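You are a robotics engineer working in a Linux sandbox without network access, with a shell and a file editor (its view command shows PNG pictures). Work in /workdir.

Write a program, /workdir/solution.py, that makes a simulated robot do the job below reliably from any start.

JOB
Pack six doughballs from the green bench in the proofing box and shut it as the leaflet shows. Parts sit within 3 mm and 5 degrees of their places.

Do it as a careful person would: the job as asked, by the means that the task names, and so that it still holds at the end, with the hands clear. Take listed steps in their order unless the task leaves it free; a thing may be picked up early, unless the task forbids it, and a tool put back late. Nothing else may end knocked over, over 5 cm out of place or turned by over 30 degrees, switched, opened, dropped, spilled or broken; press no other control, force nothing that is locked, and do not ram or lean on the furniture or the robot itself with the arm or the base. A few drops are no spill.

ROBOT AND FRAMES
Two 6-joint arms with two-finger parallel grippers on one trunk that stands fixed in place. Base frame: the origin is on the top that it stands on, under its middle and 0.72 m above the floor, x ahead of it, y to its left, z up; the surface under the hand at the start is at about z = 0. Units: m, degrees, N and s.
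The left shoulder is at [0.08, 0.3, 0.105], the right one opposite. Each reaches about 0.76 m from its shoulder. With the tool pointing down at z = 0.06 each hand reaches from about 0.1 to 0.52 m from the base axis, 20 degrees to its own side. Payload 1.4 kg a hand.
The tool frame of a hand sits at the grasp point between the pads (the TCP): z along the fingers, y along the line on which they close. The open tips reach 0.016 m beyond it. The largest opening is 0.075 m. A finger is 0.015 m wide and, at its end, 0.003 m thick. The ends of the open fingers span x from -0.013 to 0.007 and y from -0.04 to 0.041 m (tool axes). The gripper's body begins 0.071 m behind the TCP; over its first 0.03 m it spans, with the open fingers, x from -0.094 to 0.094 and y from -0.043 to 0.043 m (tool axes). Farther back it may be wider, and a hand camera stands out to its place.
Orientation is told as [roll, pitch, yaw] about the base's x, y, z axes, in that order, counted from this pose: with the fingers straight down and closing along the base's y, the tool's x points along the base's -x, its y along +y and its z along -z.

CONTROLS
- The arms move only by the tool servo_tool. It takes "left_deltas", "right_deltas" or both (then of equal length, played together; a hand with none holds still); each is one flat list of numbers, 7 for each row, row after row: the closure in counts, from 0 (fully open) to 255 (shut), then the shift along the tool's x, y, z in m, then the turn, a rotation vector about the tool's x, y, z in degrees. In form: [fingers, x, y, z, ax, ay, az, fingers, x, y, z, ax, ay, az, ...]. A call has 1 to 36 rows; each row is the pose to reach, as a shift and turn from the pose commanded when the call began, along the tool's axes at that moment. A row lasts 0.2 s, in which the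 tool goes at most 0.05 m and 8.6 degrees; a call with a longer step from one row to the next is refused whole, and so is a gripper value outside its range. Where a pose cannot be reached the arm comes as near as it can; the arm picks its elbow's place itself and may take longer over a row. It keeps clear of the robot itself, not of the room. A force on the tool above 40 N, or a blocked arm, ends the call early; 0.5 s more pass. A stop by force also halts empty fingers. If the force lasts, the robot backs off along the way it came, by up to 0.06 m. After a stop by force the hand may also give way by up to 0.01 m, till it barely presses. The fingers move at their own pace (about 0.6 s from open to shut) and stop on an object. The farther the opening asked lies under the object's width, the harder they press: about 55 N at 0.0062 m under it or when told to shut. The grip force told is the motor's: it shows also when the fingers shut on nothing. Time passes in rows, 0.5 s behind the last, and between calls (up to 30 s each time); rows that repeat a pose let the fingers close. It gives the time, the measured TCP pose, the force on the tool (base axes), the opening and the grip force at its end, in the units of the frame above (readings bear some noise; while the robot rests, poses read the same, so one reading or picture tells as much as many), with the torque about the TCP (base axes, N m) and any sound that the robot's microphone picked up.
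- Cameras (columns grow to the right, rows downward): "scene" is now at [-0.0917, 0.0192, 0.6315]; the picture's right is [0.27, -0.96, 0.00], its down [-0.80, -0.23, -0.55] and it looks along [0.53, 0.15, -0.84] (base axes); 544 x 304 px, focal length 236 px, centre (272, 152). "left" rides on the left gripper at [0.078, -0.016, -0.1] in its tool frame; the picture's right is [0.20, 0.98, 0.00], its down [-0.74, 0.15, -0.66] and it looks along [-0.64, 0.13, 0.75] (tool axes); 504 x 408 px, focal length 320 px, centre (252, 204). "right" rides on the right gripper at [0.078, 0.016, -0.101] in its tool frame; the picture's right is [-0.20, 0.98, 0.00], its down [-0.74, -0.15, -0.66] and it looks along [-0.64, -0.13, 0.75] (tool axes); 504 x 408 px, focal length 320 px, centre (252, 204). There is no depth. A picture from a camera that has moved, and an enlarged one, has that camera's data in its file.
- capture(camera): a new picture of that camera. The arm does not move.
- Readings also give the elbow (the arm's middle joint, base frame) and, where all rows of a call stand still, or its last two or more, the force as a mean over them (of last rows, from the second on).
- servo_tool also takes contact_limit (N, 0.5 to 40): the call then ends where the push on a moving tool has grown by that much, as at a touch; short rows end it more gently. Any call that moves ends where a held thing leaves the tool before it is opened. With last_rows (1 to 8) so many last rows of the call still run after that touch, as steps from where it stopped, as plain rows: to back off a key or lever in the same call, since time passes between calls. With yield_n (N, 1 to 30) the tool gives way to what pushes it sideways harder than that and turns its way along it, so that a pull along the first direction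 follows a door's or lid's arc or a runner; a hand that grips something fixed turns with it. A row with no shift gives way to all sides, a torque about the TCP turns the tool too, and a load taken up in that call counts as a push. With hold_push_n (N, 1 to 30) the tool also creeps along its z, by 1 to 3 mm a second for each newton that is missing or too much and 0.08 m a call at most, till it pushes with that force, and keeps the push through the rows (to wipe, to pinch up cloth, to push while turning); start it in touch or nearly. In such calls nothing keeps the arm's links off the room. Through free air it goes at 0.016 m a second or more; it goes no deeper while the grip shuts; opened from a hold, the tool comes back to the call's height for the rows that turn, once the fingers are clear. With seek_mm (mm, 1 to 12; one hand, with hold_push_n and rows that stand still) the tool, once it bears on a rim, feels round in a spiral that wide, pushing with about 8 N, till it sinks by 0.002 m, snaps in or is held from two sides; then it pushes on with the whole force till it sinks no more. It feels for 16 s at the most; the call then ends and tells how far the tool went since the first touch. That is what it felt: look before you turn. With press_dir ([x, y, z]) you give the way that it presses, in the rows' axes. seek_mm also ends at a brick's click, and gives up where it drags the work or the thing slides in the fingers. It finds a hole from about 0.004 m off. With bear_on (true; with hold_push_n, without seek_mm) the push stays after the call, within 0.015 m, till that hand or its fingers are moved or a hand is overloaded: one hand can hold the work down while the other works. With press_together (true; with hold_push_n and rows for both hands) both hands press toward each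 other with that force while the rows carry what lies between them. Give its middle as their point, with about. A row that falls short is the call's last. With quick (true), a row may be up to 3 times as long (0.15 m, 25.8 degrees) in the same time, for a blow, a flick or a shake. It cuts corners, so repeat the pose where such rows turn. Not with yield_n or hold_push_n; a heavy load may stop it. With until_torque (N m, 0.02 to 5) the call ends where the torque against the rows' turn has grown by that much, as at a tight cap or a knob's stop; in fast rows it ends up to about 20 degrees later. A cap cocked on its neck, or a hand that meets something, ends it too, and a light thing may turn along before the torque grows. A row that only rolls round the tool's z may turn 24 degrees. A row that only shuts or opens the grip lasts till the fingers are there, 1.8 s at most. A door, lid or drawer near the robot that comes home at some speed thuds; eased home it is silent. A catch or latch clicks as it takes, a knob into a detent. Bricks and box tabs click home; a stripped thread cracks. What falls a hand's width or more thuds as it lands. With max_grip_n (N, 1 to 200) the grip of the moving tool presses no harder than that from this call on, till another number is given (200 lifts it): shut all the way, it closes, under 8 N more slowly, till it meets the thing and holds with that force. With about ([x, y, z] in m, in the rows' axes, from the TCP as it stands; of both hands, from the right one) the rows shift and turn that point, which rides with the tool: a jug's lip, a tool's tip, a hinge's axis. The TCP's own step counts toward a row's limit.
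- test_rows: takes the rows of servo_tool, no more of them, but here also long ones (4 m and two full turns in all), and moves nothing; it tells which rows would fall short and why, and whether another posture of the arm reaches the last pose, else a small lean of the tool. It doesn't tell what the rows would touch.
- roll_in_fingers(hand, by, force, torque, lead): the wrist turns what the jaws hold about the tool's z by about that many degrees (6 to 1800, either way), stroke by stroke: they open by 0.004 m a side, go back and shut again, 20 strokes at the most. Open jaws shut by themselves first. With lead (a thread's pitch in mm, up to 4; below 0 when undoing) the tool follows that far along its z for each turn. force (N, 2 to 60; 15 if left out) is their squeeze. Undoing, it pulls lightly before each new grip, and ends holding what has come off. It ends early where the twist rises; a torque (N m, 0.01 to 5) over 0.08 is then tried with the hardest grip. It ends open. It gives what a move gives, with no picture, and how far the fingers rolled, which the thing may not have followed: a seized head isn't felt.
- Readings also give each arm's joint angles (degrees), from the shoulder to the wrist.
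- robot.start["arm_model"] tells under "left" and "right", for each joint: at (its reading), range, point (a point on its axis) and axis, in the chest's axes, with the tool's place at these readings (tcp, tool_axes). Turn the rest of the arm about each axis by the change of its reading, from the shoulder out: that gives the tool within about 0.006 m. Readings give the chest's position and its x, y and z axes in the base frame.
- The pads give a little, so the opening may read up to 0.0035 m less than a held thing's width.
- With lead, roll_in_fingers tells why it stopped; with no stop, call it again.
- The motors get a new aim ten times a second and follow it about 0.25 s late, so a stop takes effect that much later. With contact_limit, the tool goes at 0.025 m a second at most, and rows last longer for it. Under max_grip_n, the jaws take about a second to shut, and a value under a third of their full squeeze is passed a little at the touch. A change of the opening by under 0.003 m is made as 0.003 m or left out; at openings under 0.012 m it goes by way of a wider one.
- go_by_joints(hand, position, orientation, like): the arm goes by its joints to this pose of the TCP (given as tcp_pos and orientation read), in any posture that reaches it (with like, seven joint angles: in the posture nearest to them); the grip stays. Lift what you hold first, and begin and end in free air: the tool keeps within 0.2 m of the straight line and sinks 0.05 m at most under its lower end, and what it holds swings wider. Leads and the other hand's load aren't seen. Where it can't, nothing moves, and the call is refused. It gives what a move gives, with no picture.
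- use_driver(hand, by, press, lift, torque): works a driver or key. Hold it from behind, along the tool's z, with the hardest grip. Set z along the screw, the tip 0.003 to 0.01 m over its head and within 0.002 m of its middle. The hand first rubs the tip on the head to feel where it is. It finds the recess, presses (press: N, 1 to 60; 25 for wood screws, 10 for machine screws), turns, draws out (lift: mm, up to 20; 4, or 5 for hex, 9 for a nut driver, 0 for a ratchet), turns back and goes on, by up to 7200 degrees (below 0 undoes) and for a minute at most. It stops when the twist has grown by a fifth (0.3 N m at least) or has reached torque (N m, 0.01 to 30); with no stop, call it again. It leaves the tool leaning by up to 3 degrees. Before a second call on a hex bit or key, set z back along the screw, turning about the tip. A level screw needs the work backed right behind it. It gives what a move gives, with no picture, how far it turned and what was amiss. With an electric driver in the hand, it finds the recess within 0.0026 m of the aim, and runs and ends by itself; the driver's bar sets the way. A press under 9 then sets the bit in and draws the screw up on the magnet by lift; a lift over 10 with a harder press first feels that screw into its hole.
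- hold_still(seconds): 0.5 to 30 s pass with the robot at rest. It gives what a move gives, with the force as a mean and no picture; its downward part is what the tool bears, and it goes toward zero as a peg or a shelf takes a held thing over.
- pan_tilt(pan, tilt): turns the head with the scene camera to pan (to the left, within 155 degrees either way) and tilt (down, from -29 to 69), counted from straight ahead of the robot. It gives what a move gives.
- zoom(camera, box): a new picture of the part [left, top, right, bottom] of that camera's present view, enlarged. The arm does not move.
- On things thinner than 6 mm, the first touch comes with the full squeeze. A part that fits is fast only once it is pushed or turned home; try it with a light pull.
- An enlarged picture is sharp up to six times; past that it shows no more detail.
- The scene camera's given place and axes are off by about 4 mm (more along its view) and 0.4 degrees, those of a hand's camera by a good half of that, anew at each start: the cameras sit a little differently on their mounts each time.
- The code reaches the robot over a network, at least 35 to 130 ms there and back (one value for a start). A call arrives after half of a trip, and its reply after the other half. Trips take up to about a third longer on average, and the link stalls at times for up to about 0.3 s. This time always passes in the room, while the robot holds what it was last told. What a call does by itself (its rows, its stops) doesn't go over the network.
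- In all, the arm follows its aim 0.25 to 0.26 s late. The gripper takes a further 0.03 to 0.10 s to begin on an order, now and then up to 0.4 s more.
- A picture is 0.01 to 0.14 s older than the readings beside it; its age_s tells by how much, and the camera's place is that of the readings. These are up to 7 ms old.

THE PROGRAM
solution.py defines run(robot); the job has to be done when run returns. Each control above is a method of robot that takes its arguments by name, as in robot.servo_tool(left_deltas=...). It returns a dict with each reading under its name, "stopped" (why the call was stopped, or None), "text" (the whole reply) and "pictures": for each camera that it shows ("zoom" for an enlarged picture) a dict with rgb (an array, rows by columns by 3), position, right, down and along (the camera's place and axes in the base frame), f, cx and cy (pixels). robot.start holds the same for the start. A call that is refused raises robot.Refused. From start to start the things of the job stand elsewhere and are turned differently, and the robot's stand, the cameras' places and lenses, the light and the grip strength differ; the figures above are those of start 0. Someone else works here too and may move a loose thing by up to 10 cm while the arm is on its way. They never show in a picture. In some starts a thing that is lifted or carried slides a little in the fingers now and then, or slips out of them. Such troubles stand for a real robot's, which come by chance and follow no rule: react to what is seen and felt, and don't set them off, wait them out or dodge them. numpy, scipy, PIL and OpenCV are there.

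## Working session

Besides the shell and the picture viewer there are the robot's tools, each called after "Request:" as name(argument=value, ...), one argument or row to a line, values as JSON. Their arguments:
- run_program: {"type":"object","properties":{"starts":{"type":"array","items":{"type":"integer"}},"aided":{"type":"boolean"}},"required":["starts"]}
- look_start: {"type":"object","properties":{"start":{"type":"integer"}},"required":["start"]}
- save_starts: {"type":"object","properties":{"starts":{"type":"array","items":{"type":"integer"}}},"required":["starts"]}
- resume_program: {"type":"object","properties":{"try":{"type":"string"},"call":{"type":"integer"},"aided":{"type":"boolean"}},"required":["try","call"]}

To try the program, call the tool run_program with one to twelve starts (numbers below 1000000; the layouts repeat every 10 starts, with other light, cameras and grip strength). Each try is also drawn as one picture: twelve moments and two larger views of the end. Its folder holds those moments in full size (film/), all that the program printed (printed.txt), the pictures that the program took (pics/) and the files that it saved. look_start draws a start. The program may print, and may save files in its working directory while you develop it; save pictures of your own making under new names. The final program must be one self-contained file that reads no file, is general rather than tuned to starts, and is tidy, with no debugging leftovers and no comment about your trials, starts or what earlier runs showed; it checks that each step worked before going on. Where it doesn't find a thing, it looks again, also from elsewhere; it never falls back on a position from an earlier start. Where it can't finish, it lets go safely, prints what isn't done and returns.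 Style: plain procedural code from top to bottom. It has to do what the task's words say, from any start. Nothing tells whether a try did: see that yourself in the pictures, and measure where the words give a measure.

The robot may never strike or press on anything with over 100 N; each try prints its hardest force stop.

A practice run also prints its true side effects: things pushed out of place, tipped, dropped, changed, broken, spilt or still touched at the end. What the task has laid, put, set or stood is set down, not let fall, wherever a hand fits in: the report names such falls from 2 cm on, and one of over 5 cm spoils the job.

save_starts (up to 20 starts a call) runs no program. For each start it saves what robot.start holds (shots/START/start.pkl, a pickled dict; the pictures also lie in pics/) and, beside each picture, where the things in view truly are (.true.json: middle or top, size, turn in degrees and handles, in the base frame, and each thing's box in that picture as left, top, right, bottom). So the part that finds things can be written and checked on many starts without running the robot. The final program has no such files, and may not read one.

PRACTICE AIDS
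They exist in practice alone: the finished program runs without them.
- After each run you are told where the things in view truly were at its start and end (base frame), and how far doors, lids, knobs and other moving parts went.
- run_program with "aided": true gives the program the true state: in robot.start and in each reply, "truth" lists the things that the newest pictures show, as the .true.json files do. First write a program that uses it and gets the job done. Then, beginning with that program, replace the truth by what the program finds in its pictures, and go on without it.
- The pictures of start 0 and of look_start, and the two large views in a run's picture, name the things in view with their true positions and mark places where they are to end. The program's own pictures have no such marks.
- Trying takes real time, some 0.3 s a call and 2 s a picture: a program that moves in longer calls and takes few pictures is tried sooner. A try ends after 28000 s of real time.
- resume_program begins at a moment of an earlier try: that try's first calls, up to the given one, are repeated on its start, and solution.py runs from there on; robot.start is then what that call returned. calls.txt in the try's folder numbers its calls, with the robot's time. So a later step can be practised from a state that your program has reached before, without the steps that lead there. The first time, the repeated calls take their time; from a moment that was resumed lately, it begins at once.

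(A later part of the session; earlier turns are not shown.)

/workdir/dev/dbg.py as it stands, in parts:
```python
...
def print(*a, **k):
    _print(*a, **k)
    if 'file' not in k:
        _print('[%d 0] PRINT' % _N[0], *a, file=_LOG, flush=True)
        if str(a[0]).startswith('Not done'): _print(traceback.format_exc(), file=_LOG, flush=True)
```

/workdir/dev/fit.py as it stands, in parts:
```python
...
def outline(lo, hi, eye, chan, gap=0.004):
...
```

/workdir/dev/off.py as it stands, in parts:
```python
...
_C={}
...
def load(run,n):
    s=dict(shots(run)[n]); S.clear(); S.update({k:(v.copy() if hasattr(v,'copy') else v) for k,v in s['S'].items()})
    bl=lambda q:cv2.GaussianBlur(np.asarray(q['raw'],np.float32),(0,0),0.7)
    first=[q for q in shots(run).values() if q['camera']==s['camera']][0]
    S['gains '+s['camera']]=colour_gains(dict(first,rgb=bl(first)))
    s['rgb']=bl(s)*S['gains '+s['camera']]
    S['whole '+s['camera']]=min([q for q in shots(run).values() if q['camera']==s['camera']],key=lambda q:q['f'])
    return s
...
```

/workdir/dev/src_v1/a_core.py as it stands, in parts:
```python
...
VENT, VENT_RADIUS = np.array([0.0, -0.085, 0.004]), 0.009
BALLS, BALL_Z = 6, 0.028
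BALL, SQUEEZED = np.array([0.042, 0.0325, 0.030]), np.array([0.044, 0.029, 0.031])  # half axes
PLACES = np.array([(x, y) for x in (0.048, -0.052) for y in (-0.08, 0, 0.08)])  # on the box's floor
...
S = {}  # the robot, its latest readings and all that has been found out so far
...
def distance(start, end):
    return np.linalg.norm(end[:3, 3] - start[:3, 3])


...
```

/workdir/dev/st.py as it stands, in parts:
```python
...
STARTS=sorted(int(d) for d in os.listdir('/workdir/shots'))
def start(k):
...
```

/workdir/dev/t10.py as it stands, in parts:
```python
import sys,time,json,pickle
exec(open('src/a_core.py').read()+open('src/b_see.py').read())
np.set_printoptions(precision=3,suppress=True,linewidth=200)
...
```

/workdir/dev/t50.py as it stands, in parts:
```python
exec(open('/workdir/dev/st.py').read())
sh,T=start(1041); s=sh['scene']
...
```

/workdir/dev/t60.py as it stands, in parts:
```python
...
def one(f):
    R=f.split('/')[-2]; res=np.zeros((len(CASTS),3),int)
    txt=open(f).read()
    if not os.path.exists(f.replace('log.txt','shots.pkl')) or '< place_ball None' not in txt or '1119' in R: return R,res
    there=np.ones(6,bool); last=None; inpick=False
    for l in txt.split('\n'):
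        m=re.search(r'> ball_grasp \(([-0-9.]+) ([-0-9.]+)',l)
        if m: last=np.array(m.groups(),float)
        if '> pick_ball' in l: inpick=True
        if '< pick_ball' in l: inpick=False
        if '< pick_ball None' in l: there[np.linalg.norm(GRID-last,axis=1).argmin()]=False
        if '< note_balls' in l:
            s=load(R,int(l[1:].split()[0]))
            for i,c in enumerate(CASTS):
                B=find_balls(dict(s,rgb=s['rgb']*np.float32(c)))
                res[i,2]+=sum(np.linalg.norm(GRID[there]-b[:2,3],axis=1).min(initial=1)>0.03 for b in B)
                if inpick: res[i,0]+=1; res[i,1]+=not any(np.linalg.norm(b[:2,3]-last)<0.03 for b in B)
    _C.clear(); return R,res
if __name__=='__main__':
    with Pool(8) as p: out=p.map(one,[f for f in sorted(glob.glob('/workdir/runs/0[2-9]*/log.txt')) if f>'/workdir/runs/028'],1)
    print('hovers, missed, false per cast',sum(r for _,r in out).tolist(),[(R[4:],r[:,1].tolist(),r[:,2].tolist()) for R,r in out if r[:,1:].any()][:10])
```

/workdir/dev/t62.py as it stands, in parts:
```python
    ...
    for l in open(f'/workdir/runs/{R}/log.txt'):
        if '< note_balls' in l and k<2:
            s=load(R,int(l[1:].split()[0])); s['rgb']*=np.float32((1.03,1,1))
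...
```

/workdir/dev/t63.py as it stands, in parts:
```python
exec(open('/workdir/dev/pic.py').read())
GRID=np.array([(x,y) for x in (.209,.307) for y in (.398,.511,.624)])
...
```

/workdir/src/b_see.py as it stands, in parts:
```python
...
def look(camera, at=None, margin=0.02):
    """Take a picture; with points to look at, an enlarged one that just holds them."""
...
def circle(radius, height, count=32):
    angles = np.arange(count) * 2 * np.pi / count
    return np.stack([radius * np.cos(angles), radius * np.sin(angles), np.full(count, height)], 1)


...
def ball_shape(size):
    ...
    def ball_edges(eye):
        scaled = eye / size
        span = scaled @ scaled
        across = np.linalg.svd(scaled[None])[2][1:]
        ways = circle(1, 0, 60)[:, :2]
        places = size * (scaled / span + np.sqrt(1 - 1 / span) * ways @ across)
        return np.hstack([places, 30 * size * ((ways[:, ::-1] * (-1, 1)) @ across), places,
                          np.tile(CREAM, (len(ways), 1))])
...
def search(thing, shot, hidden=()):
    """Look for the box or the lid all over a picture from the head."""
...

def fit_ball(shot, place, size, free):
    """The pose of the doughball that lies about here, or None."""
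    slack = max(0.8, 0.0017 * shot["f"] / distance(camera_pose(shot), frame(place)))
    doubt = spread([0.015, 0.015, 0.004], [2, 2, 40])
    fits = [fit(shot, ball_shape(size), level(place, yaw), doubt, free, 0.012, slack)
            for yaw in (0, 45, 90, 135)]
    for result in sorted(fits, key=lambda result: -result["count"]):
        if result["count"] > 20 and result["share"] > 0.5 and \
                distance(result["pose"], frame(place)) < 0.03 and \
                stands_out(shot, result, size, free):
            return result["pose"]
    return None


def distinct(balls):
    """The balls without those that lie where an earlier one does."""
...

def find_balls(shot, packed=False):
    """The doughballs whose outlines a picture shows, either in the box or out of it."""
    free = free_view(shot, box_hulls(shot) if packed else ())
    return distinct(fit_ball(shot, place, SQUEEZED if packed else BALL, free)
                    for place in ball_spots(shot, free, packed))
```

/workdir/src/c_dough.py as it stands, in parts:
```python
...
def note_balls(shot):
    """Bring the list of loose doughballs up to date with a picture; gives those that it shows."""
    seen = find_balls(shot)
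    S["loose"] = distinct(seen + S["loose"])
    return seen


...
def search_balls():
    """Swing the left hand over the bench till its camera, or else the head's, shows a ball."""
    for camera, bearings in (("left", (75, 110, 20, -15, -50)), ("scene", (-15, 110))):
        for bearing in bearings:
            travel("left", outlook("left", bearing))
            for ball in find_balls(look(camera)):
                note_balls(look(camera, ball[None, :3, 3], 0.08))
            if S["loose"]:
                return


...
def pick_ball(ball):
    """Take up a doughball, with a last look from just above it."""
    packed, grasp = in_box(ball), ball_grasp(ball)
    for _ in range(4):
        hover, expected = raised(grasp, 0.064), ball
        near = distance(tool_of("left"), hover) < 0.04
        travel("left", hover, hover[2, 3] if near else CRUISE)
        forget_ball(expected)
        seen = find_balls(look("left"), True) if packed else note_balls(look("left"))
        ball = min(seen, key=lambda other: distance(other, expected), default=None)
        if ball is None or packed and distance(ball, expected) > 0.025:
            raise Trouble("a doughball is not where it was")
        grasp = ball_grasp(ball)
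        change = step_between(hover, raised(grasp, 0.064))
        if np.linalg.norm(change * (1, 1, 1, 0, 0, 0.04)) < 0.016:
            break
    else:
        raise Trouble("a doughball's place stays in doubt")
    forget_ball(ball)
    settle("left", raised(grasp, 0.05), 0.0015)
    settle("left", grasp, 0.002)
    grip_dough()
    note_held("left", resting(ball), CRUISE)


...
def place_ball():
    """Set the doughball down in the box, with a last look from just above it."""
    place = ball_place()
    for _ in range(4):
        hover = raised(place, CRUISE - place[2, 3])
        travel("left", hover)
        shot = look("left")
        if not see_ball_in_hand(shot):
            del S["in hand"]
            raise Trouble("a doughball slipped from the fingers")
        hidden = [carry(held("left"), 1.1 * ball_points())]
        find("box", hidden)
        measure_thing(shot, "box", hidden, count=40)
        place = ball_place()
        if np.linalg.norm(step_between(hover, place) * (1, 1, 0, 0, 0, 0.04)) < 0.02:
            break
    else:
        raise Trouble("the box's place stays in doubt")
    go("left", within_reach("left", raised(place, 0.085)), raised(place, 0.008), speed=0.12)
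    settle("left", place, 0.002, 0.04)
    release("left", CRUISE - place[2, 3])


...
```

View /workdir/pics/a.png

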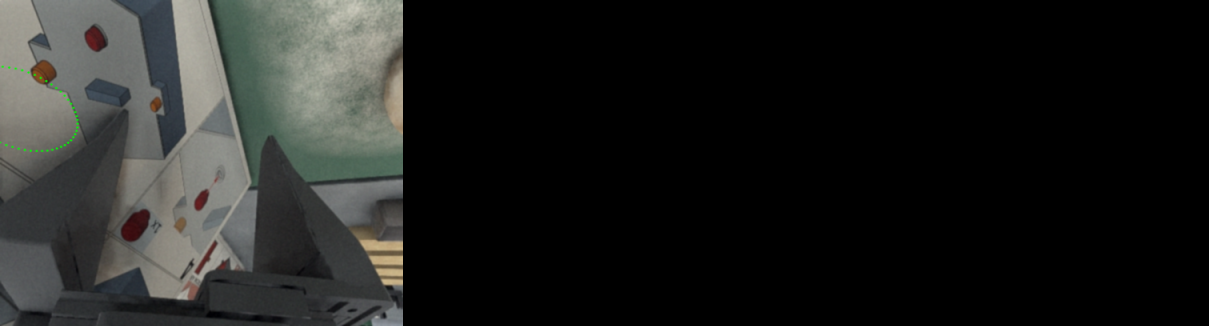

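```bash
cd /workdir && python3 - <<'P'
def rep(f,a,b):
    s=open(f).read(); assert s.count(a)==1,(f,a,s.count(a)); open(f,'w').write(s.replace(a,b))
B,C='src/b_see.py','src/c_dough.py'
rep(B,'''def fit_ball(shot, place, size, free):
    """The pose of the doughball that lies about here, or None."""''','''def fit_ball(shot, place, size, free, least):
    """The pose of the doughball that lies about here, or None."""''')
rep(B,'if result["count"] > 20 and result["share"] > 0.5 and \\','if result["count"] > least * BALL_EDGES and result["share"] > 0.5 and \\')
rep(B,'ways = circle(1, 0, 60)[:, :2]','ways = circle(1, 0, BALL_EDGES)[:, :2]')
rep('src/a_core.py','BALLS, BALL_Z = 6, 0.028\n','BALLS, BALL_Z, BALL_EDGES = 6, 0.028, 60\n')
rep(B,'''def find_balls(shot, packed=False):
    """The doughballs whose outlines a picture shows, either in the box or out of it."""''','''def find_balls(shot, packed=False, least=0.34):
    """The doughballs, either in the box or out of it, that show this share of their outline."""''')
rep(B,'SQUEEZED if packed else BALL, free)','SQUEEZED if packed else BALL, free, least)')
rep(C,'''    """Bring the list of loose doughballs up to date with a picture; gives those that it shows."""
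    seen = find_balls(shot)
    S["loose"] = distinct(seen + S["loose"])
    return seen
''','''    """Add the loose balls that a picture shows plainly. Flour or paper can pass for part of one."""
    S["loose"] = distinct(find_balls(shot, least=0.72) + S["loose"])
''')
rep(C,'''        seen = find_balls(look("left"), True) if packed else note_balls(look("left"))
        ball = min(seen, key=lambda other: distance(other, expected), default=None)
        if ball is None or packed and distance(ball, expected) > 0.025:
''','''        shot = look("left")
        note_balls(shot)
        seen = find_balls(shot, packed)
        ball = min(seen, key=lambda other: distance(other, expected), default=None)
        if ball is None or distance(ball, expected) > 0.03:
''')
rep(C,'''    for camera, bearings in (("left", (75, 110, 20, -15, -50)), ("scene", (-15, 110))):
        for bearing in bearings:
''','''    for camera in ("left", "scene"):
        for bearing in (75, 110, 20, -15, -50):
''')
P
cat > dev/t64.py <<'P'
exec(open('/workdir/dev/pic.py').read())
exec(open('/workdir/dev/st.py').read())
import re,os
from multiprocessing import Pool
cv2.setNumThreads(1)
GRID=np.array([(x,y) for x in (.209,.307) for y in (.398,.511,.624)])
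_so=stands_out; LAST=[]
def stands_out(shot,result,size,free):
    ok=_so(shot,result,size,free)
    if ok: LAST.append((result['pose'],result['count']))
    return ok
def off(b): return np.linalg.norm(GRID-b[:2,3],axis=1).min()>0.06
def one(f):
    R=f.split('/')[-2]; txt=open(f).read(); fal=[]; true=[]
    if not os.path.exists(f.replace('log.txt','shots.pkl')) or '< place_ball None' not in txt: return fal,true
    for l in txt.split('\n'):
        if '< note_balls' in l:
            try: s=load(R,int(l[1:].split()[0]))
            except KeyError: continue
            for c in ((1,1,1),(1.04,1,0.97)):
                LAST.clear(); find_balls(dict(s,rgb=s['rgb']*np.float32(c)))
                fal+=[(n,R[4:],b[:2,3].round(2).tolist()) for b,n in LAST if off(b)]
                if c[0]==1: true+=[n for b,n in LAST if not off(b)]
    _C.clear(); return fal,true
def two(k):
    sh,T=start(k); search('box',sh['scene']); LAST.clear(); find_balls(sh['scene'])
    return [(n,k,b[:2,3].round(2).tolist()) for b,n in LAST if off(b)],[n for b,n in LAST if not off(b)]
if __name__=='__main__':
    with Pool(8) as p:
        for out in (p.map(one,[f for f in sorted(glob.glob('/workdir/runs/0[2-9]*/log.txt')) if f>'/workdir/runs/028'],1),p.map(two,STARTS)):
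            fal=sorted(sum((o[0] for o in out),[]),reverse=True); true=np.array(sum((o[1] for o in out),[]))
            print(len(fal),fal[:6]); print('true',len(true),(true>43).mean(),np.percentile(true,[10,25,50]))
P
python3 dev/t64.py
```

```text
6 [(33, 'start4422', [0.63, 0.66]), (28, 'start4422', [0.63, 0.65]), (22, 'start4422', [0.62, 0.58]), (22, 'start1041', [0.35, 0.44]), (21, 'start4422', [0.61, 0.57]), (21, 'start4422', [0.45, 0.56])]
true 857 0.8413068844807468 [32. 46. 52.]
44 [(48, 11, [0.64, 0.84]), (47, 1151, [0.66, 0.85]), (44, 1155, [0.54, 0.87]), (43, 1119, [0.55, 0.87]), (42, 1120, [0.55, 0.87]), (41, 1096, [0.56, 0.85])]
true 754 0.5795755968169761 [27. 31. 46.]
```

```bash
cd /workdir && cat dev/build.sh && wc -l src/*.py && cat dev/x7.py && cat src/c_dough.py
```

```text
#!/bin/bash
# usage: build.sh [dev]
cd /workdir
python3 - "$@" <<'P'
import sys,glob
s='\n\n\n'.join(open(f).read().strip('\n') for f in sorted(glob.glob('src/*.py')))+'\n'
if len(sys.argv)>1:
    for extra in sys.argv[2:]: s+=open(extra).read()
    s+='\nTRACED="find search take_plug push plug_at recover release fit_one_plug lid_plan see_held_lid move_lid gap_between count_packed note_balls pick_ball place_ball ball_grasp ball_place rest let_go search_balls see_ball_in_hand find_lid search_lid lid_grasp lid_rest take_hold restore_box set_lid_down lid_error find_plugs search_plugs make_room slide_box pick_plug plug_plan aim_plug press_plug plug_error see_plug_in_hand see_lid_in_hand".split()\n'+open('dev/dbg.py').read()
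open('solution.py','w').write(s)
compile(s,'solution.py','exec')
P
  436 src/a_core.py
  548 src/b_see.py
  100 src/b_zhold.py
  202 src/c_dough.py
  105 src/d_lid.py
  247 src/e_plugs.py
   45 src/z_run.py
 1683 total

_count, _note, _search, _fb, _M = count_packed, note_balls, search_balls, find_balls, dict(blind=False, k=0, hand=True)
def count_packed():
    n = _count(); _M['k'] = n; _M['blind'] = n in (1, 3, 5)
    if _M['blind']: S['loose'] = []
    return n
def note_balls(shot):
    return [] if _M['blind'] else _note(shot)
def find_balls(shot, packed=False):
    return [] if not _M['hand'] and shot['camera'] == 'left' else _fb(shot, packed)
def search_balls():
    _M['blind'] = False; _M['hand'] = _M['k'] != 3
    _search(); _M['hand'] = True
    print('search', _M['k'], [b[:2, 3].round(3).tolist() for b in S['loose']])
def fit_lid(): pass
def fit_pegs(): pass
def fit_bung(): pass
# ---------------------------------------------------------------- the doughballs

def note_balls(shot):
    """Add the loose balls that a picture shows plainly. Flour or paper can pass for part of one."""
    S["loose"] = distinct(find_balls(shot, least=0.72) + S["loose"])


def packed_balls():
    return [pose_of("box") @ ball for ball in S["packed"]]


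def forget_ball(ball):
    S["loose"] = [other for other in S["loose"] if distance(other, ball) > 0.048]
    S["packed"] = [other for other in S["packed"] if distance(pose_of("box") @ other, ball) > 0.03]


def search_balls():
    """Swing the left hand over the bench till its camera, or else the head's, shows a ball."""
    for camera in ("left", "scene"):
        for bearing in (75, 110, 20, -15, -50):
            travel("left", outlook("left", bearing))
            for ball in find_balls(look(camera)):
                note_balls(look(camera, ball[None, :3, 3], 0.08))
            if S["loose"]:
                return


def count_packed():
    """Count the balls in the box: by their outlines, then by the colour that these leave over."""
    find("box")
    shot, box = S["last scene"], pose_of("box")
    balls = find_balls(shot, True)
    for _ in range(BALLS - len(balls)):
        hidden = box_hulls(shot) + [carry(ball, ball_points()) for ball in balls]
        places = ball_spots(shot, free_view(shot, hidden), True)
        balls = distinct(balls + [level(place, yaw_of(box)) for place in places])[:len(balls) + 1]
    S["packed"] = [inverse(box) @ ball for ball in balls]
    return len(balls)


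def strays():
    """The balls in the box that take the room of two, as they may after a fall."""
    return [pose_of("box") @ ball for ball in S["packed"]
            if np.linalg.norm(PLACES - ball[:2, 3], axis=1).min() > 0.035 or abs(ball[1, 0]) > 0.8]


def resting(ball):
    """The ball's pose with the height that it has on the bench or in the box."""
    return level((*ball[:2, 3], BALL_Z + FLOOR * in_box(ball)), yaw_of(ball))


def ball_grasp(ball):
    """A grasp across the ball's waist that keeps the hand off all else."""
    others = [other for other in S["loose"] + packed_balls() if distance(other, ball) > 0.045]
    solids = box_solids() + robot_solids() + ball_solids(others, BALL)
    points, options = gripper_points("left", OPEN), []
    ahead = (yaw_of(ball) - bearing_of("left", ball) + 90) % 180 - 90 + bearing_of("left", ball)
    for turn in (0, -10, 10, -20, 20, 180, 170, 190, 160, 200):
        for lean in (0, 10, -10, 20, 30, 40):
            for roll in (0, -12, 12, -24, 24):
                pose = hand_pose(resting(ball)[:3, 3] + (0, 0, 0.001 + abs(roll) / 5000),
                                 ahead + turn, lean, roll)
                room = clearance(carry(pose, points), solids)
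                if room > 0.001:
                    options.append((abs(np.sin(np.radians(turn))) * 6 + (turn > 90) + abs(lean) / 15
                                    + abs(roll) / 6 + 300 * max(0, 0.01 - room), pose))
    grasp = cheapest(options)
    if grasp is None:
        forget_ball(ball)
        raise Trouble("a doughball lies where the hand can't take it")
    return grasp


def grip_dough():
    """Shut the fingers gently, then ask for the width that they have come to rest at.

    They move in steps and may pass the opening asked. Going back to it would drop the ball.
    """
    grip("left", DOUGH_OPENING, DOUGH_FORCE)
    for _ in range(5):
        before = S["left"]["width"]
        S["left"]["opening"] = min(S["left"]["opening"], before + 0.0004)
        stopped = servo("left", [np.eye(4)] * 6)["stopped"]
        if not stopped and abs(S["left"]["width"] - before) < 0.001 and \
                S["left"]["width"] < DOUGH_OPENING + 0.001:
            break


def pick_ball(ball):
    """Take up a doughball, with a last look from just above it."""
    packed, grasp = in_box(ball), ball_grasp(ball)
    for _ in range(4):
        hover, expected = raised(grasp, 0.064), ball
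        near = distance(tool_of("left"), hover) < 0.04
        travel("left", hover, hover[2, 3] if near else CRUISE)
        forget_ball(expected)
        shot = look("left")
        note_balls(shot)
        seen = find_balls(shot, packed)
        ball = min(seen, key=lambda other: distance(other, expected), default=None)
        if ball is None or distance(ball, expected) > 0.03:
            raise Trouble("a doughball is not where it was")
        grasp = ball_grasp(ball)
        change = step_between(hover, raised(grasp, 0.064))
        if np.linalg.norm(change * (1, 1, 1, 0, 0, 0.04)) < 0.016:
            break
    else:
        raise Trouble("a doughball's place stays in doubt")
    forget_ball(ball)
    settle("left", raised(grasp, 0.05), 0.0015)
    settle("left", grasp, 0.002)
    grip_dough()
    note_held("left", resting(ball), CRUISE)


def see_ball_in_hand(shot):
    """Note how the doughball sits in the hand. It is there if two of three signs say so."""
    patch = project(shot, carry(held("left"), 0.4 * ball_points()))
    colour = sample(np.float32(colours(shot)["dough"]), patch[None]).mean()
    result = fit(shot, ball_shape(SQUEEZED), held("left"), spread([0.006, 0.004, 0.01], 12),
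                 free_view(shot), 0.015, 4)
    if result["share"] > 0.6:
        S["in hand"] = inverse(tool_of("left")) @ result["pose"]
    return sum([colour > 0.35, result["share"] > 0.6, S["reply"]["left_gripper_force"] > 0.6]) >= 2


def ball_place():
    """A free place on the box's floor, as the pose of the hand that holds the ball there."""
    box, solids = pose_of("box"), box_solids() + ball_solids(packed_balls(), SQUEEZED)
    points = np.vstack([gripper_points("left", DOUGH_OPENING + 0.017),
                        carry(S["in hand"], ball_points())])
    near = np.mgrid[-3:4, -3:4].reshape(2, -1).T * 0.007
    anywhere = np.mgrid[-16:1, 0:23].reshape(2, -1).T * 0.01
    ways = [(place, near, 0, least) for least in (0.003, -0.002) for place in PLACES]
    ways += [((0.08, -0.11), anywhere, yaw, least) for least in (0, -0.005) for yaw in (0, -90)]
    for place, shifts, yaw, least in ways:
        options = []
        for shift in shifts:
            middle = carry(box, (*(place + shift), FLOOR + BALL_Z + 0.005))
            for lean in (0, 10, 20) if clearance(middle[None], solids) > 0.022 else ():
                pose = hand_pose(middle, yaw_of(box) + yaw, lean)
                pose = shifted(pose, middle - carry(pose, S["in hand"][:3, 3]))
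                room = clearance(carry(pose, points), solids)
                if room > least:
                    options.append((40 * np.linalg.norm(shift) + lean / 100
                                    + 400 * max(0, 0.007 - room), pose))
        pose = cheapest(options)
        if pose is not None:
            return pose
    raise Trouble("the hand finds no room in the box")


def place_ball():
    """Set the doughball down in the box, with a last look from just above it."""
    place = ball_place()
    for _ in range(4):
        hover = raised(place, CRUISE - place[2, 3])
        travel("left", hover)
        shot = look("left")
        if not see_ball_in_hand(shot):
            del S["in hand"]
            raise Trouble("a doughball slipped from the fingers")
        hidden = [carry(held("left"), 1.1 * ball_points())]
        find("box", hidden)
        measure_thing(shot, "box", hidden, count=40)
        place = ball_place()
        if np.linalg.norm(step_between(hover, place) * (1, 1, 0, 0, 0, 0.04)) < 0.02:
            break
    else:
        raise Trouble("the box's place stays in doubt")
    go("left", within_reach("left", raised(place, 0.085)), raised(place, 0.008), speed=0.12)
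    settle("left", place, 0.002, 0.04)
    release("left", CRUISE - place[2, 3])


def pack_dough():
    """Go on until the box shows six balls. One that lies in the way there is taken up again."""
    tidyings = 0
    for _ in range(BALLS + 12):
        try:
            S["left"]["opening"] = OPEN
            travel("left", outlook("left", 45))
            packed = count_packed()
            restore_box()
            note_balls(look("left"))
            if packed >= BALLS and not S["loose"]:
                return
            if not S["loose"]:
                search_balls()
            if not S["loose"]:
                break
            if strays() and tidyings < 3:
                tidyings += 1
                pick_ball(strays()[0])
            else:
                pick_ball(min(S["loose"], key=lambda ball: distance(ball, pose_of("box"))))
            place_ball()
        except Trouble as trouble:
            recover("left", trouble)
    travel("left", outlook("left", 45))
    if count_packed() < BALLS:
        raise Trouble("only %d doughballs show in the box" % len(S["packed"]))
```

```bash
cd /workdir && cat > dev/x7.py <<'E'

_count, _note, _search, _fb, _M = count_packed, note_balls, search_balls, find_balls, dict(blind=False, k=0, hand=True)
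def count_packed():
    n = _count(); _M['k'] = n; _M['blind'] = n in (1, 3, 5)
    if _M['blind']: S['loose'] = []
    return n
def note_balls(shot):
    return None if _M['blind'] else _note(shot)
def find_balls(shot, packed=False, least=0.34):
    return [] if not _M['hand'] and shot['camera'] == 'left' else _fb(shot, packed, least)
def search_balls():
    _M['blind'] = False; _M['hand'] = _M['k'] != 3
    _search(); _M['hand'] = True
    print('search', _M['k'], [b[:2, 3].round(3).tolist() for b in S['loose']])
def fit_lid(): pass
def fit_pegs(): pass
def fit_bung(): pass
E
grep -n "def find_balls" -A32 src/b_see.py; cat src/z_run.py; dev/build.sh dev dev/x7.py; awk 'length>100' src/*.py
```

```text
544:def find_balls(shot, packed=False, least=0.34):
545-    """The doughballs, either in the box or out of it, that show this share of their outline."""
546-    free = free_view(shot, box_hulls(shot) if packed else ())
547-    return distinct(fit_ball(shot, place, SQUEEZED if packed else BALL, free, least)
548-                    for place in ball_spots(shot, free, packed))
# ---------------------------------------------------------------- the job

def set_up(robot):
    """Load the arms' models and learn how the hand cameras sit."""
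    S.clear()
    S.update(robot=robot, loose=[], packed=[], fitted=[], slides=0)
    for hand in HANDS:
        load_arm(robot.start, hand)
    start_filter()
    take_readings(robot.pan_tilt(pan=PAN, tilt=TILT))
    for hand in HANDS:
        measure_fingers(look(hand))


def survey_box():
    """Find the box and tie the left arm's readings to it. The arm makes way if it hides the box."""
    for bearing in (45, 90, 0):
        try:
            find("box")
            S.setdefault("box's place", drawn_in("left", pose_of("box"), 0.38))
            measure_thing(look("left"), "box", search=0.02)
            travel("left", hand_pose(carry(pose_of("box"), (-0.08, 0, CRUISE + 0.005)), 0, 10))
            find("box")
            if measure_thing(look("left"), "box", search=0.015):
                return
        except Trouble as trouble:
            print("trying again, as", trouble)
        travel("left", outlook("left", bearing))
    raise Trouble("the box's place stays in doubt")


def run(robot):
    set_up(robot)
    steps = [("finding the box", survey_box), ("packing the doughballs", pack_dough),
             ("shutting the lid", fit_lid), ("fitting the pegs", fit_pegs),
             ("fitting the bung", fit_bung)]
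    for i, (_, step) in enumerate(steps):
        try:
            step()
        except Exception as trouble:
            if "in hand" in S:
                let_go(S["holder"])
            print("Not done: %s (%s)." % (", ".join(name for name, _ in steps[i:]), trouble))
            return
    print("Done: six doughballs are in the box; lid, pegs and bung are home.")
```

Request:
run_program(
  starts=[4533,4422,1041],
)

```text
start 4533: the program ran to its end; ended at 129 s after 90 calls; force stops 0; side effects: none; picture: runs/051_start4533/film.png
truly, at the start (base frame, m): doughball middle [0.209, 0.512, 0.028]; proofing box top [0.404, 0.157, 0.004], turned -91.0 degrees; doughball middle [0.209, 0.624, 0.028]; doughball middle [0.307, 0.624, 0.028]; doughball middle [0.307, 0.51, 0.027]; doughball middle [0.307, 0.398, 0.028]; proofing box middle [0.404, 0.157, 0.045], turned -91.0 degrees; proofing box lid middle [0.375, -0.169, 0.019], turned -91.0 degrees; vent bung middle [0.146, 0.035, 0.029], turned 170.0 degrees; locking peg middle [0.169, 0.163, 0.027], turned 170.0 degrees; locking peg middle [0.158, 0.099, 0.027], turned 170.0 degrees; proofing leaflet middle [0.56, 0.536, 0.133], turned -89.0 degrees; red towel middle [0.299, -0.548, 0.022], its own corners [[0.256, -0.653, 0.026], [0.387, -0.613, 0.003], [0.309, -0.586, 0.06], [0.2, -0.44, 0.003]], 19% lying open; peg block middle [0.158, 0.099, 0.013], turned 170.0 degrees
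truly, at the end (base frame, m): doughball middle [0.457, 0.077, 0.032]; proofing box top [0.404, 0.157, 0.004], turned -91.0 degrees; doughball middle [0.46, 0.157, 0.033]; doughball middle [0.459, 0.237, 0.032]; doughball middle [0.209, 0.399, 0.028]; proofing box middle [0.404, 0.157, 0.045], turned -91.0 degrees; proofing box lid middle [0.375, -0.169, 0.019], turned -91.0 degrees; vent bung middle [0.146, 0.035, 0.029], turned 170.0 degrees; locking peg middle [0.169, 0.163, 0.027], turned 170.0 degrees; locking peg middle [0.158, 0.099, 0.027], turned 170.0 degrees; red towel middle [0.299, -0.548, 0.022], its own corners [[0.256, -0.653, 0.026], [0.387, -0.613, 0.003], [0.309, -0.586, 0.06], [0.2, -0.44, 0.003]], 19% lying open; proofing leaflet middle [0.56, 0.536, 0.133], turned -89.0 degrees; peg block middle [0.158, 0.099, 0.013], turned 170.0 degrees; fire grate middle [0.243, 0.852, 0.018], turned 0.0 degrees
search 1 [[0.205, 0.509]]
search 3 []
Not done: packing the doughballs, shutting the lid, fitting the pegs, fitting the bung (only 3 doughballs show in the box).

start 4422: the program ran to its end; ended at 139 s after 94 calls; force stops 0; side effects: none; picture: runs/051_start4422/film.png
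truly, at the start (base frame, m): doughball middle [0.209, 0.512, 0.028]; proofing box top [0.387, 0.156, 0.004], turned -90.0 degrees; doughball middle [0.307, 0.624, 0.028]; doughball middle [0.307, 0.398, 0.028]; doughball middle [0.209, 0.399, 0.028]; doughball middle [0.209, 0.624, 0.028]; proofing box middle [0.387, 0.156, 0.045], turned -90.0 degrees; proofing box lid middle [0.377, -0.205, 0.019], turned -77.0 degrees; vent bung middle [0.167, 0.099, 0.029], turned -174.0 degrees; locking peg middle [0.153, 0.228, 0.027], turned -174.0 degrees; locking peg middle [0.16, 0.163, 0.027], turned -174.0 degrees; proofing leaflet middle [0.522, 0.538, 0.133], turned -91.0 degrees; red towel middle [0.299, -0.548, 0.022], its own corners [[0.256, -0.653, 0.026], [0.387, -0.613, 0.003], [0.309, -0.586, 0.06], [0.2, -0.44, 0.003]], 19% lying open; peg block middle [0.16, 0.163, 0.013], turned -174.0 degrees
truly, at the end (base frame, m): doughball middle [0.443, 0.077, 0.032]; proofing box top [0.387, 0.156, 0.004], turned -90.0 degrees; doughball middle [0.441, 0.158, 0.033]; doughball middle [0.439, 0.24, 0.032]; doughball middle [0.209, 0.399, 0.028]; proofing box middle [0.387, 0.156, 0.045], turned -90.0 degrees; proofing box lid middle [0.377, -0.205, 0.019], turned -77.0 degrees; vent bung middle [0.167, 0.099, 0.029], turned -174.0 degrees; locking peg middle [0.153, 0.228, 0.027], turned -174.0 degrees; locking peg middle [0.16, 0.163, 0.027], turned -174.0 degrees; red towel middle [0.299, -0.548, 0.022], its own corners [[0.256, -0.653, 0.026], [0.387, -0.613, 0.003], [0.309, -0.586, 0.06], [0.2, -0.44, 0.003]], 19% lying open; peg block middle [0.16, 0.163, 0.013], turned -174.0 degrees; proofing leaflet middle [0.522, 0.538, 0.133], turned -91.0 degrees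; fire grate middle [0.243, 0.852, 0.018], turned 0.0 degrees
search 1 [[0.208, 0.511]]
search 3 []
Not done: packing the doughballs, shutting the lid, fitting the pegs, fitting the bung (only 3 doughballs show in the box).

start 1041: the program ran to its end; ended at 146 s after 114 calls; force stops 0; side effects: none; picture: runs/051_start1041/film.png
truly, at the start (base frame, m): proofing box top [0.4, 0.17, 0.004], turned -90.0 degrees; doughball middle [0.307, 0.51, 0.027]; doughball middle [0.209, 0.512, 0.028]; doughball middle [0.307, 0.624, 0.028]; doughball middle [0.307, 0.398, 0.028]; doughball middle [0.209, 0.624, 0.028]; proofing box middle [0.4, 0.17, 0.045], turned -90.0 degrees; proofing box lid middle [0.405, -0.155, 0.019], turned -88.0 degrees; vent bung middle [0.161, 0.056, 0.029], turned 178.0 degrees; locking peg middle [0.165, 0.186, 0.027], turned 178.0 degrees; locking peg middle [0.163, 0.121, 0.027], turned 178.0 degrees; proofing leaflet middle [0.564, 0.54, 0.133], turned -90.0 degrees; red towel middle [0.299, -0.548, 0.022], its own corners [[0.256, -0.653, 0.026], [0.387, -0.613, 0.003], [0.309, -0.586, 0.06], [0.2, -0.44, 0.003]], 19% lying open; peg block middle [0.163, 0.121, 0.013], turned 178.0 degrees; filler stopper middle [0.475, -0.535, -0.158], turned 180.0 degrees; basil pot middle [0.575, -0.54, -0.122], turned -90.0 degrees
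truly, at the end (base frame, m): doughball middle [0.454, 0.097, 0.032]; proofing box top [0.4, 0.17, 0.004], turned -90.0 degrees; doughball middle [0.456, 0.177, 0.032]; doughball middle [0.452, 0.25, 0.032]; doughball middle [0.209, 0.399, 0.028]; proofing box middle [0.4, 0.17, 0.045], turned -90.0 degrees; proofing box lid middle [0.405, -0.155, 0.019], turned -88.0 degrees; vent bung middle [0.161, 0.056, 0.029], turned 178.0 degrees; locking peg middle [0.165, 0.186, 0.027], turned 178.0 degrees; locking peg middle [0.163, 0.121, 0.027], turned 178.0 degrees; red towel middle [0.299, -0.548, 0.022], its own corners [[0.256, -0.653, 0.026], [0.387, -0.613, 0.003], [0.309, -0.586, 0.06], [0.2, -0.44, 0.003]], 19% lying open; proofing leaflet middle [0.564, 0.54, 0.133], turned -90.0 degrees; peg block middle [0.163, 0.121, 0.013], turned 178.0 degrees; filler stopper middle [0.475, -0.535, -0.158], turned 180.0 degrees; basil pot middle [0.575, -0.54, -0.122], turned -90.0 degrees; fire grate middle [0.243, 0.852, 0.018], turned 0.0 degrees
search 1 [[0.208, 0.505]]
search 3 []
Not done: packing the doughballs, shutting the lid, fitting the pegs, fitting the bung (only 3 doughballs show in the box).
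```

```bash
cd /workdir && ls runs/051_start4533 runs/051_start4533/pics | tail -40; cat dev/lg.sh; grep -n "search_balls" runs/051_start4533/log.txt | head; sed -n 505,548p src/b_see.py
```

```text
057_zoom.json
057_zoom.png
058_left.json
058_left.png
061_left.json
061_left.png
069_left.json
069_left.png
070_zoom.json
070_zoom.png
077_zoom.json
077_zoom.png
078_left.json
078_left.png
081_left.json
081_left.png
083_left.json
083_left.png
086_left.json
086_left.png
088_left.json
088_left.png
090_left.json
090_left.png
094_scene.json
094_scene.png
095_zoom.json
095_zoom.png
097_scene.json
097_scene.png
098_zoom.json
098_zoom.png
100_scene.json
100_scene.png
102_scene.json
102_scene.png
104_scene.json
104_scene.png
106_zoom.json
106_zoom.png
#!/bin/bash
# usage: lg.sh run from to  -> compact log
R=$(ls -d /workdir/runs/$1* | head -1)
awk -F'[][ ]' -v a=${2:-0} -v b=${3:-9999} '/^\[/{n=$2} n>=a && n<=b' $R/log.txt | grep -v "^\[[0-9 .]*\] > \|None (cpu" | sed -E "s/servo_tool //; s/, / /g; s/\{'left_mean force.*(, |.)'right_mean force': \[[^]]*\]/{/; s/; the commanded pose is now the measured one//g; s/ sd \[.*//; s/  +/ /g; s/\(cpu.*//; s/_edges//; s/\b0\././g" | cut -c1-${W:-170}
69:[29 36.0] > search_balls
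76:[33 38.2] < search_balls None (cpu 0.5)
161:[65 93.4] > search_balls
178:[88 124.5] < search_balls None (cpu 2.1)
    rings = project(shot, carry(ball, [0.8 * outline, 1.2 * outline]))
    red, blue, light = hues(sample(shot["rgb"], rings)[:, (sample(free, rings) > 0.99).all(0)])
    if red.shape[1] < 18 or np.median(red[0]) > 0.15:
        return False
    warmer, lighter = (np.percentile(inside - outside, 35)
                       for inside, outside in (red - blue, np.log(light)))
    warmth = np.percentile(red[0] - blue[0], 20)
    return warmer > 0.012 and 3 * warmth + 6 * warmer + lighter + result["share"] > 1.2


def fit_ball(shot, place, size, free, least):
    """The pose of the doughball that lies about here, or None."""
    slack = max(0.8, 0.0017 * shot["f"] / distance(camera_pose(shot), frame(place)))
    doubt = spread([0.015, 0.015, 0.004], [2, 2, 40])
    fits = [fit(shot, ball_shape(size), level(place, yaw), doubt, free, 0.012, slack)
            for yaw in (0, 45, 90, 135)]
    for result in sorted(fits, key=lambda result: -result["count"]):
        if result["count"] > least * BALL_EDGES and result["share"] > 0.5 and \
                distance(result["pose"], frame(place)) < 0.03 and \
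                stands_out(shot, result, size, free):
            return result["pose"]
    return None


def distinct(balls):
    """The balls without those that lie where an earlier one does."""
    kept = []
    for ball in balls:
        if ball is not None and all(distance(ball, other) > 0.048 for other in kept):
            kept.append(ball)
    return kept


def ball_spots(shot, free, packed):
    """Where the colour of dough shows, either in the box or out of it."""
    places = spots(shot, "dough", BALL_Z + 0.002 + FLOOR * packed, 0.03, free, 0.2)
    return [place for place in places if in_box(frame(place)) == packed]


def find_balls(shot, packed=False, least=0.34):
    """The doughballs, either in the box or out of it, that show this share of their outline."""
    free = free_view(shot, box_hulls(shot) if packed else ())
    return distinct(fit_ball(shot, place, SQUEEZED if packed else BALL, free, least)
                    for place in ball_spots(shot, free, packed))
```

```bash
cd /workdir && python3 -c "
from PIL import Image
import glob
fs=['094_scene','095_zoom','097_scene','098_zoom','100_scene','102_scene']
ims=[Image.open('runs/051_start4533/pics/%s.png'%f).convert('RGB') for f in fs]
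W=Image.new('RGB',(1088,304*3))
for i,im in enumerate(ims):
    im.thumbnail((544,304)); W.paste(im,((i%2)*544,(i//2)*304))
W.save('/tmp/m.png')
"; grep -n "def look" -A26 src/*.py | cut -d- -f3-; grep -n "^PAN\|TILT" src/*.py; grep -n "def search" -A28 src/b_see.py src/d_lid.py src/e_plugs.py | cut -d- -f3- | head -70
```

```text
src/b_see.py:83:def look(camera, at=None, margin=0.02):
    """Take a picture; with points to look at, an enlarged one that just holds them."""
    if at is not None:
        whole = dict(S["whole " + camera], arms={hand: (S[hand]["angles"], 0) for hand in HANDS})
        size = np.array(whole["rgb"].shape[1::-1])
        pixels = np.clip(project(whole, at), 0, size)
        pad = whole["f"] * margin / np.linalg.norm(np.mean(at, 0) - camera_pose(whole)[:3, 3])
        half = size / 2 * np.clip(((np.ptp(pixels, axis=0) + 2 * pad) / size).max(), 1 / 6, 1)
        middle = np.clip((pixels.min(0) + pixels.max(0)) / 2, half, size - half)
        box = [int(round(x)) for x in (*(middle - half), *(middle + half))]
        if half[0] < 0.45 * size[0]:
            return as_shot(camera, S["robot"].zoom(camera=camera, box=box)["pictures"]["zoom"])
    shot = as_shot(camera, S["robot"].capture(camera=camera)["pictures"][camera])
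    S["whole " + camera] = shot
    return shot


def free_view(shot, hidden=(), margin=0.003):
    """1 where the picture shows the bench and what is on it; 0 on the arms and the hidden hulls."""
    mask, camera = np.ones(shot["rgb"].shape[:2], np.uint8), camera_pose(shot)
    hulls = [(hull, margin) for hull in hidden]
    for hand, (angles, width) in shot["arms"].items():
        if shot["camera"] in ("scene", hand):
            tool, points, _ = true_chain(hand, angles)
            pad = 0.0007 if shot["camera"] == hand else 0.012
            hulls += [(carry(tool, part), pad) for part in gripper_parts(width)]
        if shot["camera"] == "scene":
src/a_core.py:30:PAN, TILT = 12, 55  # the head looks at the middle of the bench
src/b_see.py:478:        take_readings(S["robot"].pan_tilt(pan=pan, tilt=TILT))
src/z_run.py:10:    take_readings(robot.pan_tilt(pan=PAN, tilt=TILT))
src/b_see.py:455:def search(thing, shot, hidden=()):
    """Look for the box or the lid all over a picture from the head."""
    kept = S["state"].copy(), S["doubt"].copy()
    for guess in (box_guesses if thing == "box" else lid_guesses)(shot, free_view(shot, hidden)):
        suppose(thing, *guess)
        if measure_thing(shot, thing, hidden, 0.02, share=0.6 if thing == "box" else 0.7):
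            return True
    S["state"], S["doubt"] = kept
    return False


def find(thing, hidden=()):
    """Make sure of the place of the box or the lid with the head's camera."""
    known = S["doubt"][SLOT[thing], SLOT[thing]].any()
    if known:
        S["doubt"][SLOT[thing], SLOT[thing]] += spread([0.0007, 0.0007, 0], [0, 0, 0.2])
        if measure_thing(look("scene", outline_of(thing)), thing, hidden, 0.005, share=0.68):
            return
    for pan in (PAN - 30, PAN + 30, PAN):
        found = search(thing, look("scene"), hidden)
        if found or known:
            if measure_thing(look("scene", outline_of(thing)), thing, hidden, 0.007) or found:
                return
        take_readings(S["robot"].pan_tilt(pan=pan, tilt=TILT))
    look("scene")
    raise Trouble("the %s is not to be seen" % thing)


def in_box(pose):

src/e_plugs.py:53:def search_plugs(kind):
    """Look for a plug of this kind from the head, then from the hand. Gives all that show."""
    for camera, bearing in (("scene", None), ("left", -50), ("left", -5), ("scene", 100)):
        if bearing is not None:
            travel("left", raised(outlook("left", bearing, 0.16), 0.03), PLUG_CRUISE)
        plugs = find_plugs(camera)
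        if any(seen == kind for seen, _ in plugs):
            return plugs
    raise Trouble("no %s is to be seen" % kind)


def plug_hold(lean):
    """The hand's pose in the frame of a plug that it holds by the head."""
    return hand_pose((0, 0, 0.0115), 0, lean) @ frame((0.002, 0, -0.009))


def best_yaw(place, hold, points, solids, rise, yaws):
    """The cost and yaw of the best way to have the hold at this place, or None."""
    options = []
    for yaw in yaws:
        room = clearance(carry(level(place, yaw) @ hold, points), solids)
        if room > 0.002:
            options.append((abs(yaw - yaws.mean()) / 90 + 200 * max(0, 0.012 - room), yaw))
    for cost, yaw in sorted(options):
        pose = level(place, yaw) @ hold
        outward = (pose[:3, 3] - S["left"]["points"][0]) * (1, 1, 0)
        outward *= 0.008 / np.linalg.norm(outward)
        if solve("left", shifted(pose, outward + (0, 0, rise))) is not None and \
                can_reach("left", pose, PLUG_CRUISE) and can_come_down("left", pose):
```

View /tmp/m.png

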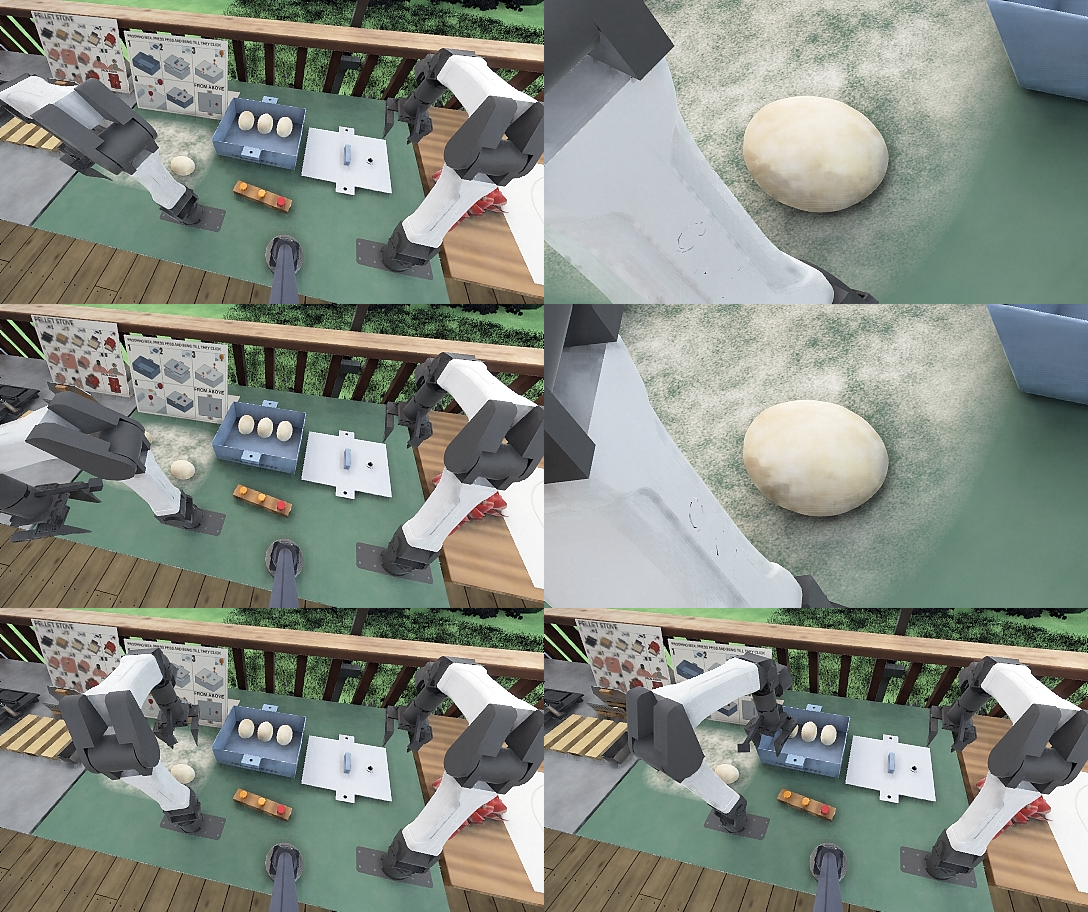

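```bash
cd /workdir && cat dev/off.py; sed -n 100,118p src/b_see.py; sed -n 484,504p src/b_see.py
```

```text
import sys,time,json,pickle,glob
exec('\n'.join(open(f).read() for f in sorted(glob.glob('/workdir/src/*.py'))))
np.set_printoptions(precision=4,suppress=True,linewidth=220)
def show(T):
    return 'None' if T is None else '(%.4f %.4f %.4f yaw %.1f tilt %.1f)' % (*T[:3, 3], yaw_of(T), tilt_of(T))
_C={}
def shots(run):
    if run not in _C: _C[run]={s['n']:s for s in pickle.load(open(glob.glob(f'/workdir/runs/{run}*/shots.pkl')[0],'rb'))}
    return _C[run]
def load(run,n):
    s=dict(shots(run)[n]); S.clear(); S.update({k:(v.copy() if hasattr(v,'copy') else v) for k,v in s['S'].items()})
    bl=lambda q:cv2.GaussianBlur(np.asarray(q['raw'],np.float32),(0,0),0.7)
    first=[q for q in shots(run).values() if q['camera']==s['camera']][0]
    S['gains '+s['camera']]=colour_gains(dict(first,rgb=bl(first)))
    s['rgb']=bl(s)*S['gains '+s['camera']]
    S['whole '+s['camera']]=min([q for q in shots(run).values() if q['camera']==s['camera']],key=lambda q:q['f'])
    return s
def draw(im,shot,shape,pose,col=(0,255,0)):
    cam=camera_pose(shot); e=shape(carry(inverse(pose),cam[:3,3]))
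    for p in project(shot,carry(pose,e[:,:3])):
        cv2.circle(im,tuple(np.clip((p-0.5)*16,-1e5,1e5).astype(int)),12,col,-1,cv2.LINE_AA,4)
def sheet(ims,cols,sc=1,out='/workdir/pics/a.png'):
    ims=[cv2.resize(np.clip(i if i.ndim==3 else np.dstack([i]*3),0,255).astype(np.uint8),None,fx=sc,fy=sc,interpolation=cv2.INTER_AREA) for i in ims]
    h=max(i.shape[0] for i in ims);w=max(i.shape[1] for i in ims);W=np.zeros((h*-(-len(ims)//cols),w*cols,3),np.uint8)
    for k,i in enumerate(ims): W[k//cols*h:k//cols*h+i.shape[0],k%cols*w:k%cols*w+i.shape[1]]=i
    cv2.imwrite(out,W[...,::-1])
def free_view(shot, hidden=(), margin=0.003):
    """1 where the picture shows the bench and what is on it; 0 on the arms and the hidden hulls."""
    mask, camera = np.ones(shot["rgb"].shape[:2], np.uint8), camera_pose(shot)
    hulls = [(hull, margin) for hull in hidden]
    for hand, (angles, width) in shot["arms"].items():
        if shot["camera"] in ("scene", hand):
            tool, points, _ = true_chain(hand, angles)
            pad = 0.0007 if shot["camera"] == hand else 0.012
            hulls += [(carry(tool, part), pad) for part in gripper_parts(width)]
        if shot["camera"] == "scene":
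            hulls += [(points[i:i + 2], 0.05) for i in range(3)]
            hulls.append((np.vstack([points[3], carry(tool, [(-0.044, 0, -0.09)])]), 0.048))
            stalk = np.vstack([camera_block(hand), (-0.02, 0, -0.13)])
            hulls.append((carry(tool, stalk), 0.006))
    for points, pad in hulls:
        depth = np.maximum(carry(inverse(camera), points)[:, 2], 0.03).mean()
        outline = np.clip(project(shot, points, camera) - 0.5, -3000, 3000).round().astype(np.int32)
        outline = cv2.convexHull(outline)
        cv2.fillConvexPoly(mask, outline, 0)
    x, y, _ = carry(inverse(pose_of("box")), pose[:3, 3])
    return abs(x) < HALF_X and abs(y) < HALF_Y


def box_hulls(shot):
    """The walls of the box that stand between the camera and what is in it."""
    box = pose_of("box")
    eye = carry(inverse(box), camera_pose(shot)[:3, 3])
    hulls = []
    for s in (-1, 1):
        if s * eye[0] > HALF_X:
            hulls.append([(s * HALF_X, y, z) for y in (-HALF_Y, HALF_Y) for z in (0, RIM)])
        if s * eye[1] > HALF_Y:
            hulls.append([(x, s * HALF_Y, z) for x in (-HALF_X, HALF_X) for z in (0, RIM)])
    return [carry(box, hull) for hull in hulls]


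def stands_out(shot, result, size, free):
    """Whether a fitted outline holds a ball: creamier and lighter inside, most of the way round."""
    ball = result["pose"]
    outline = ball_shape(size)(carry(inverse(ball), camera_pose(shot)[:3, 3]))[:, :3]
```

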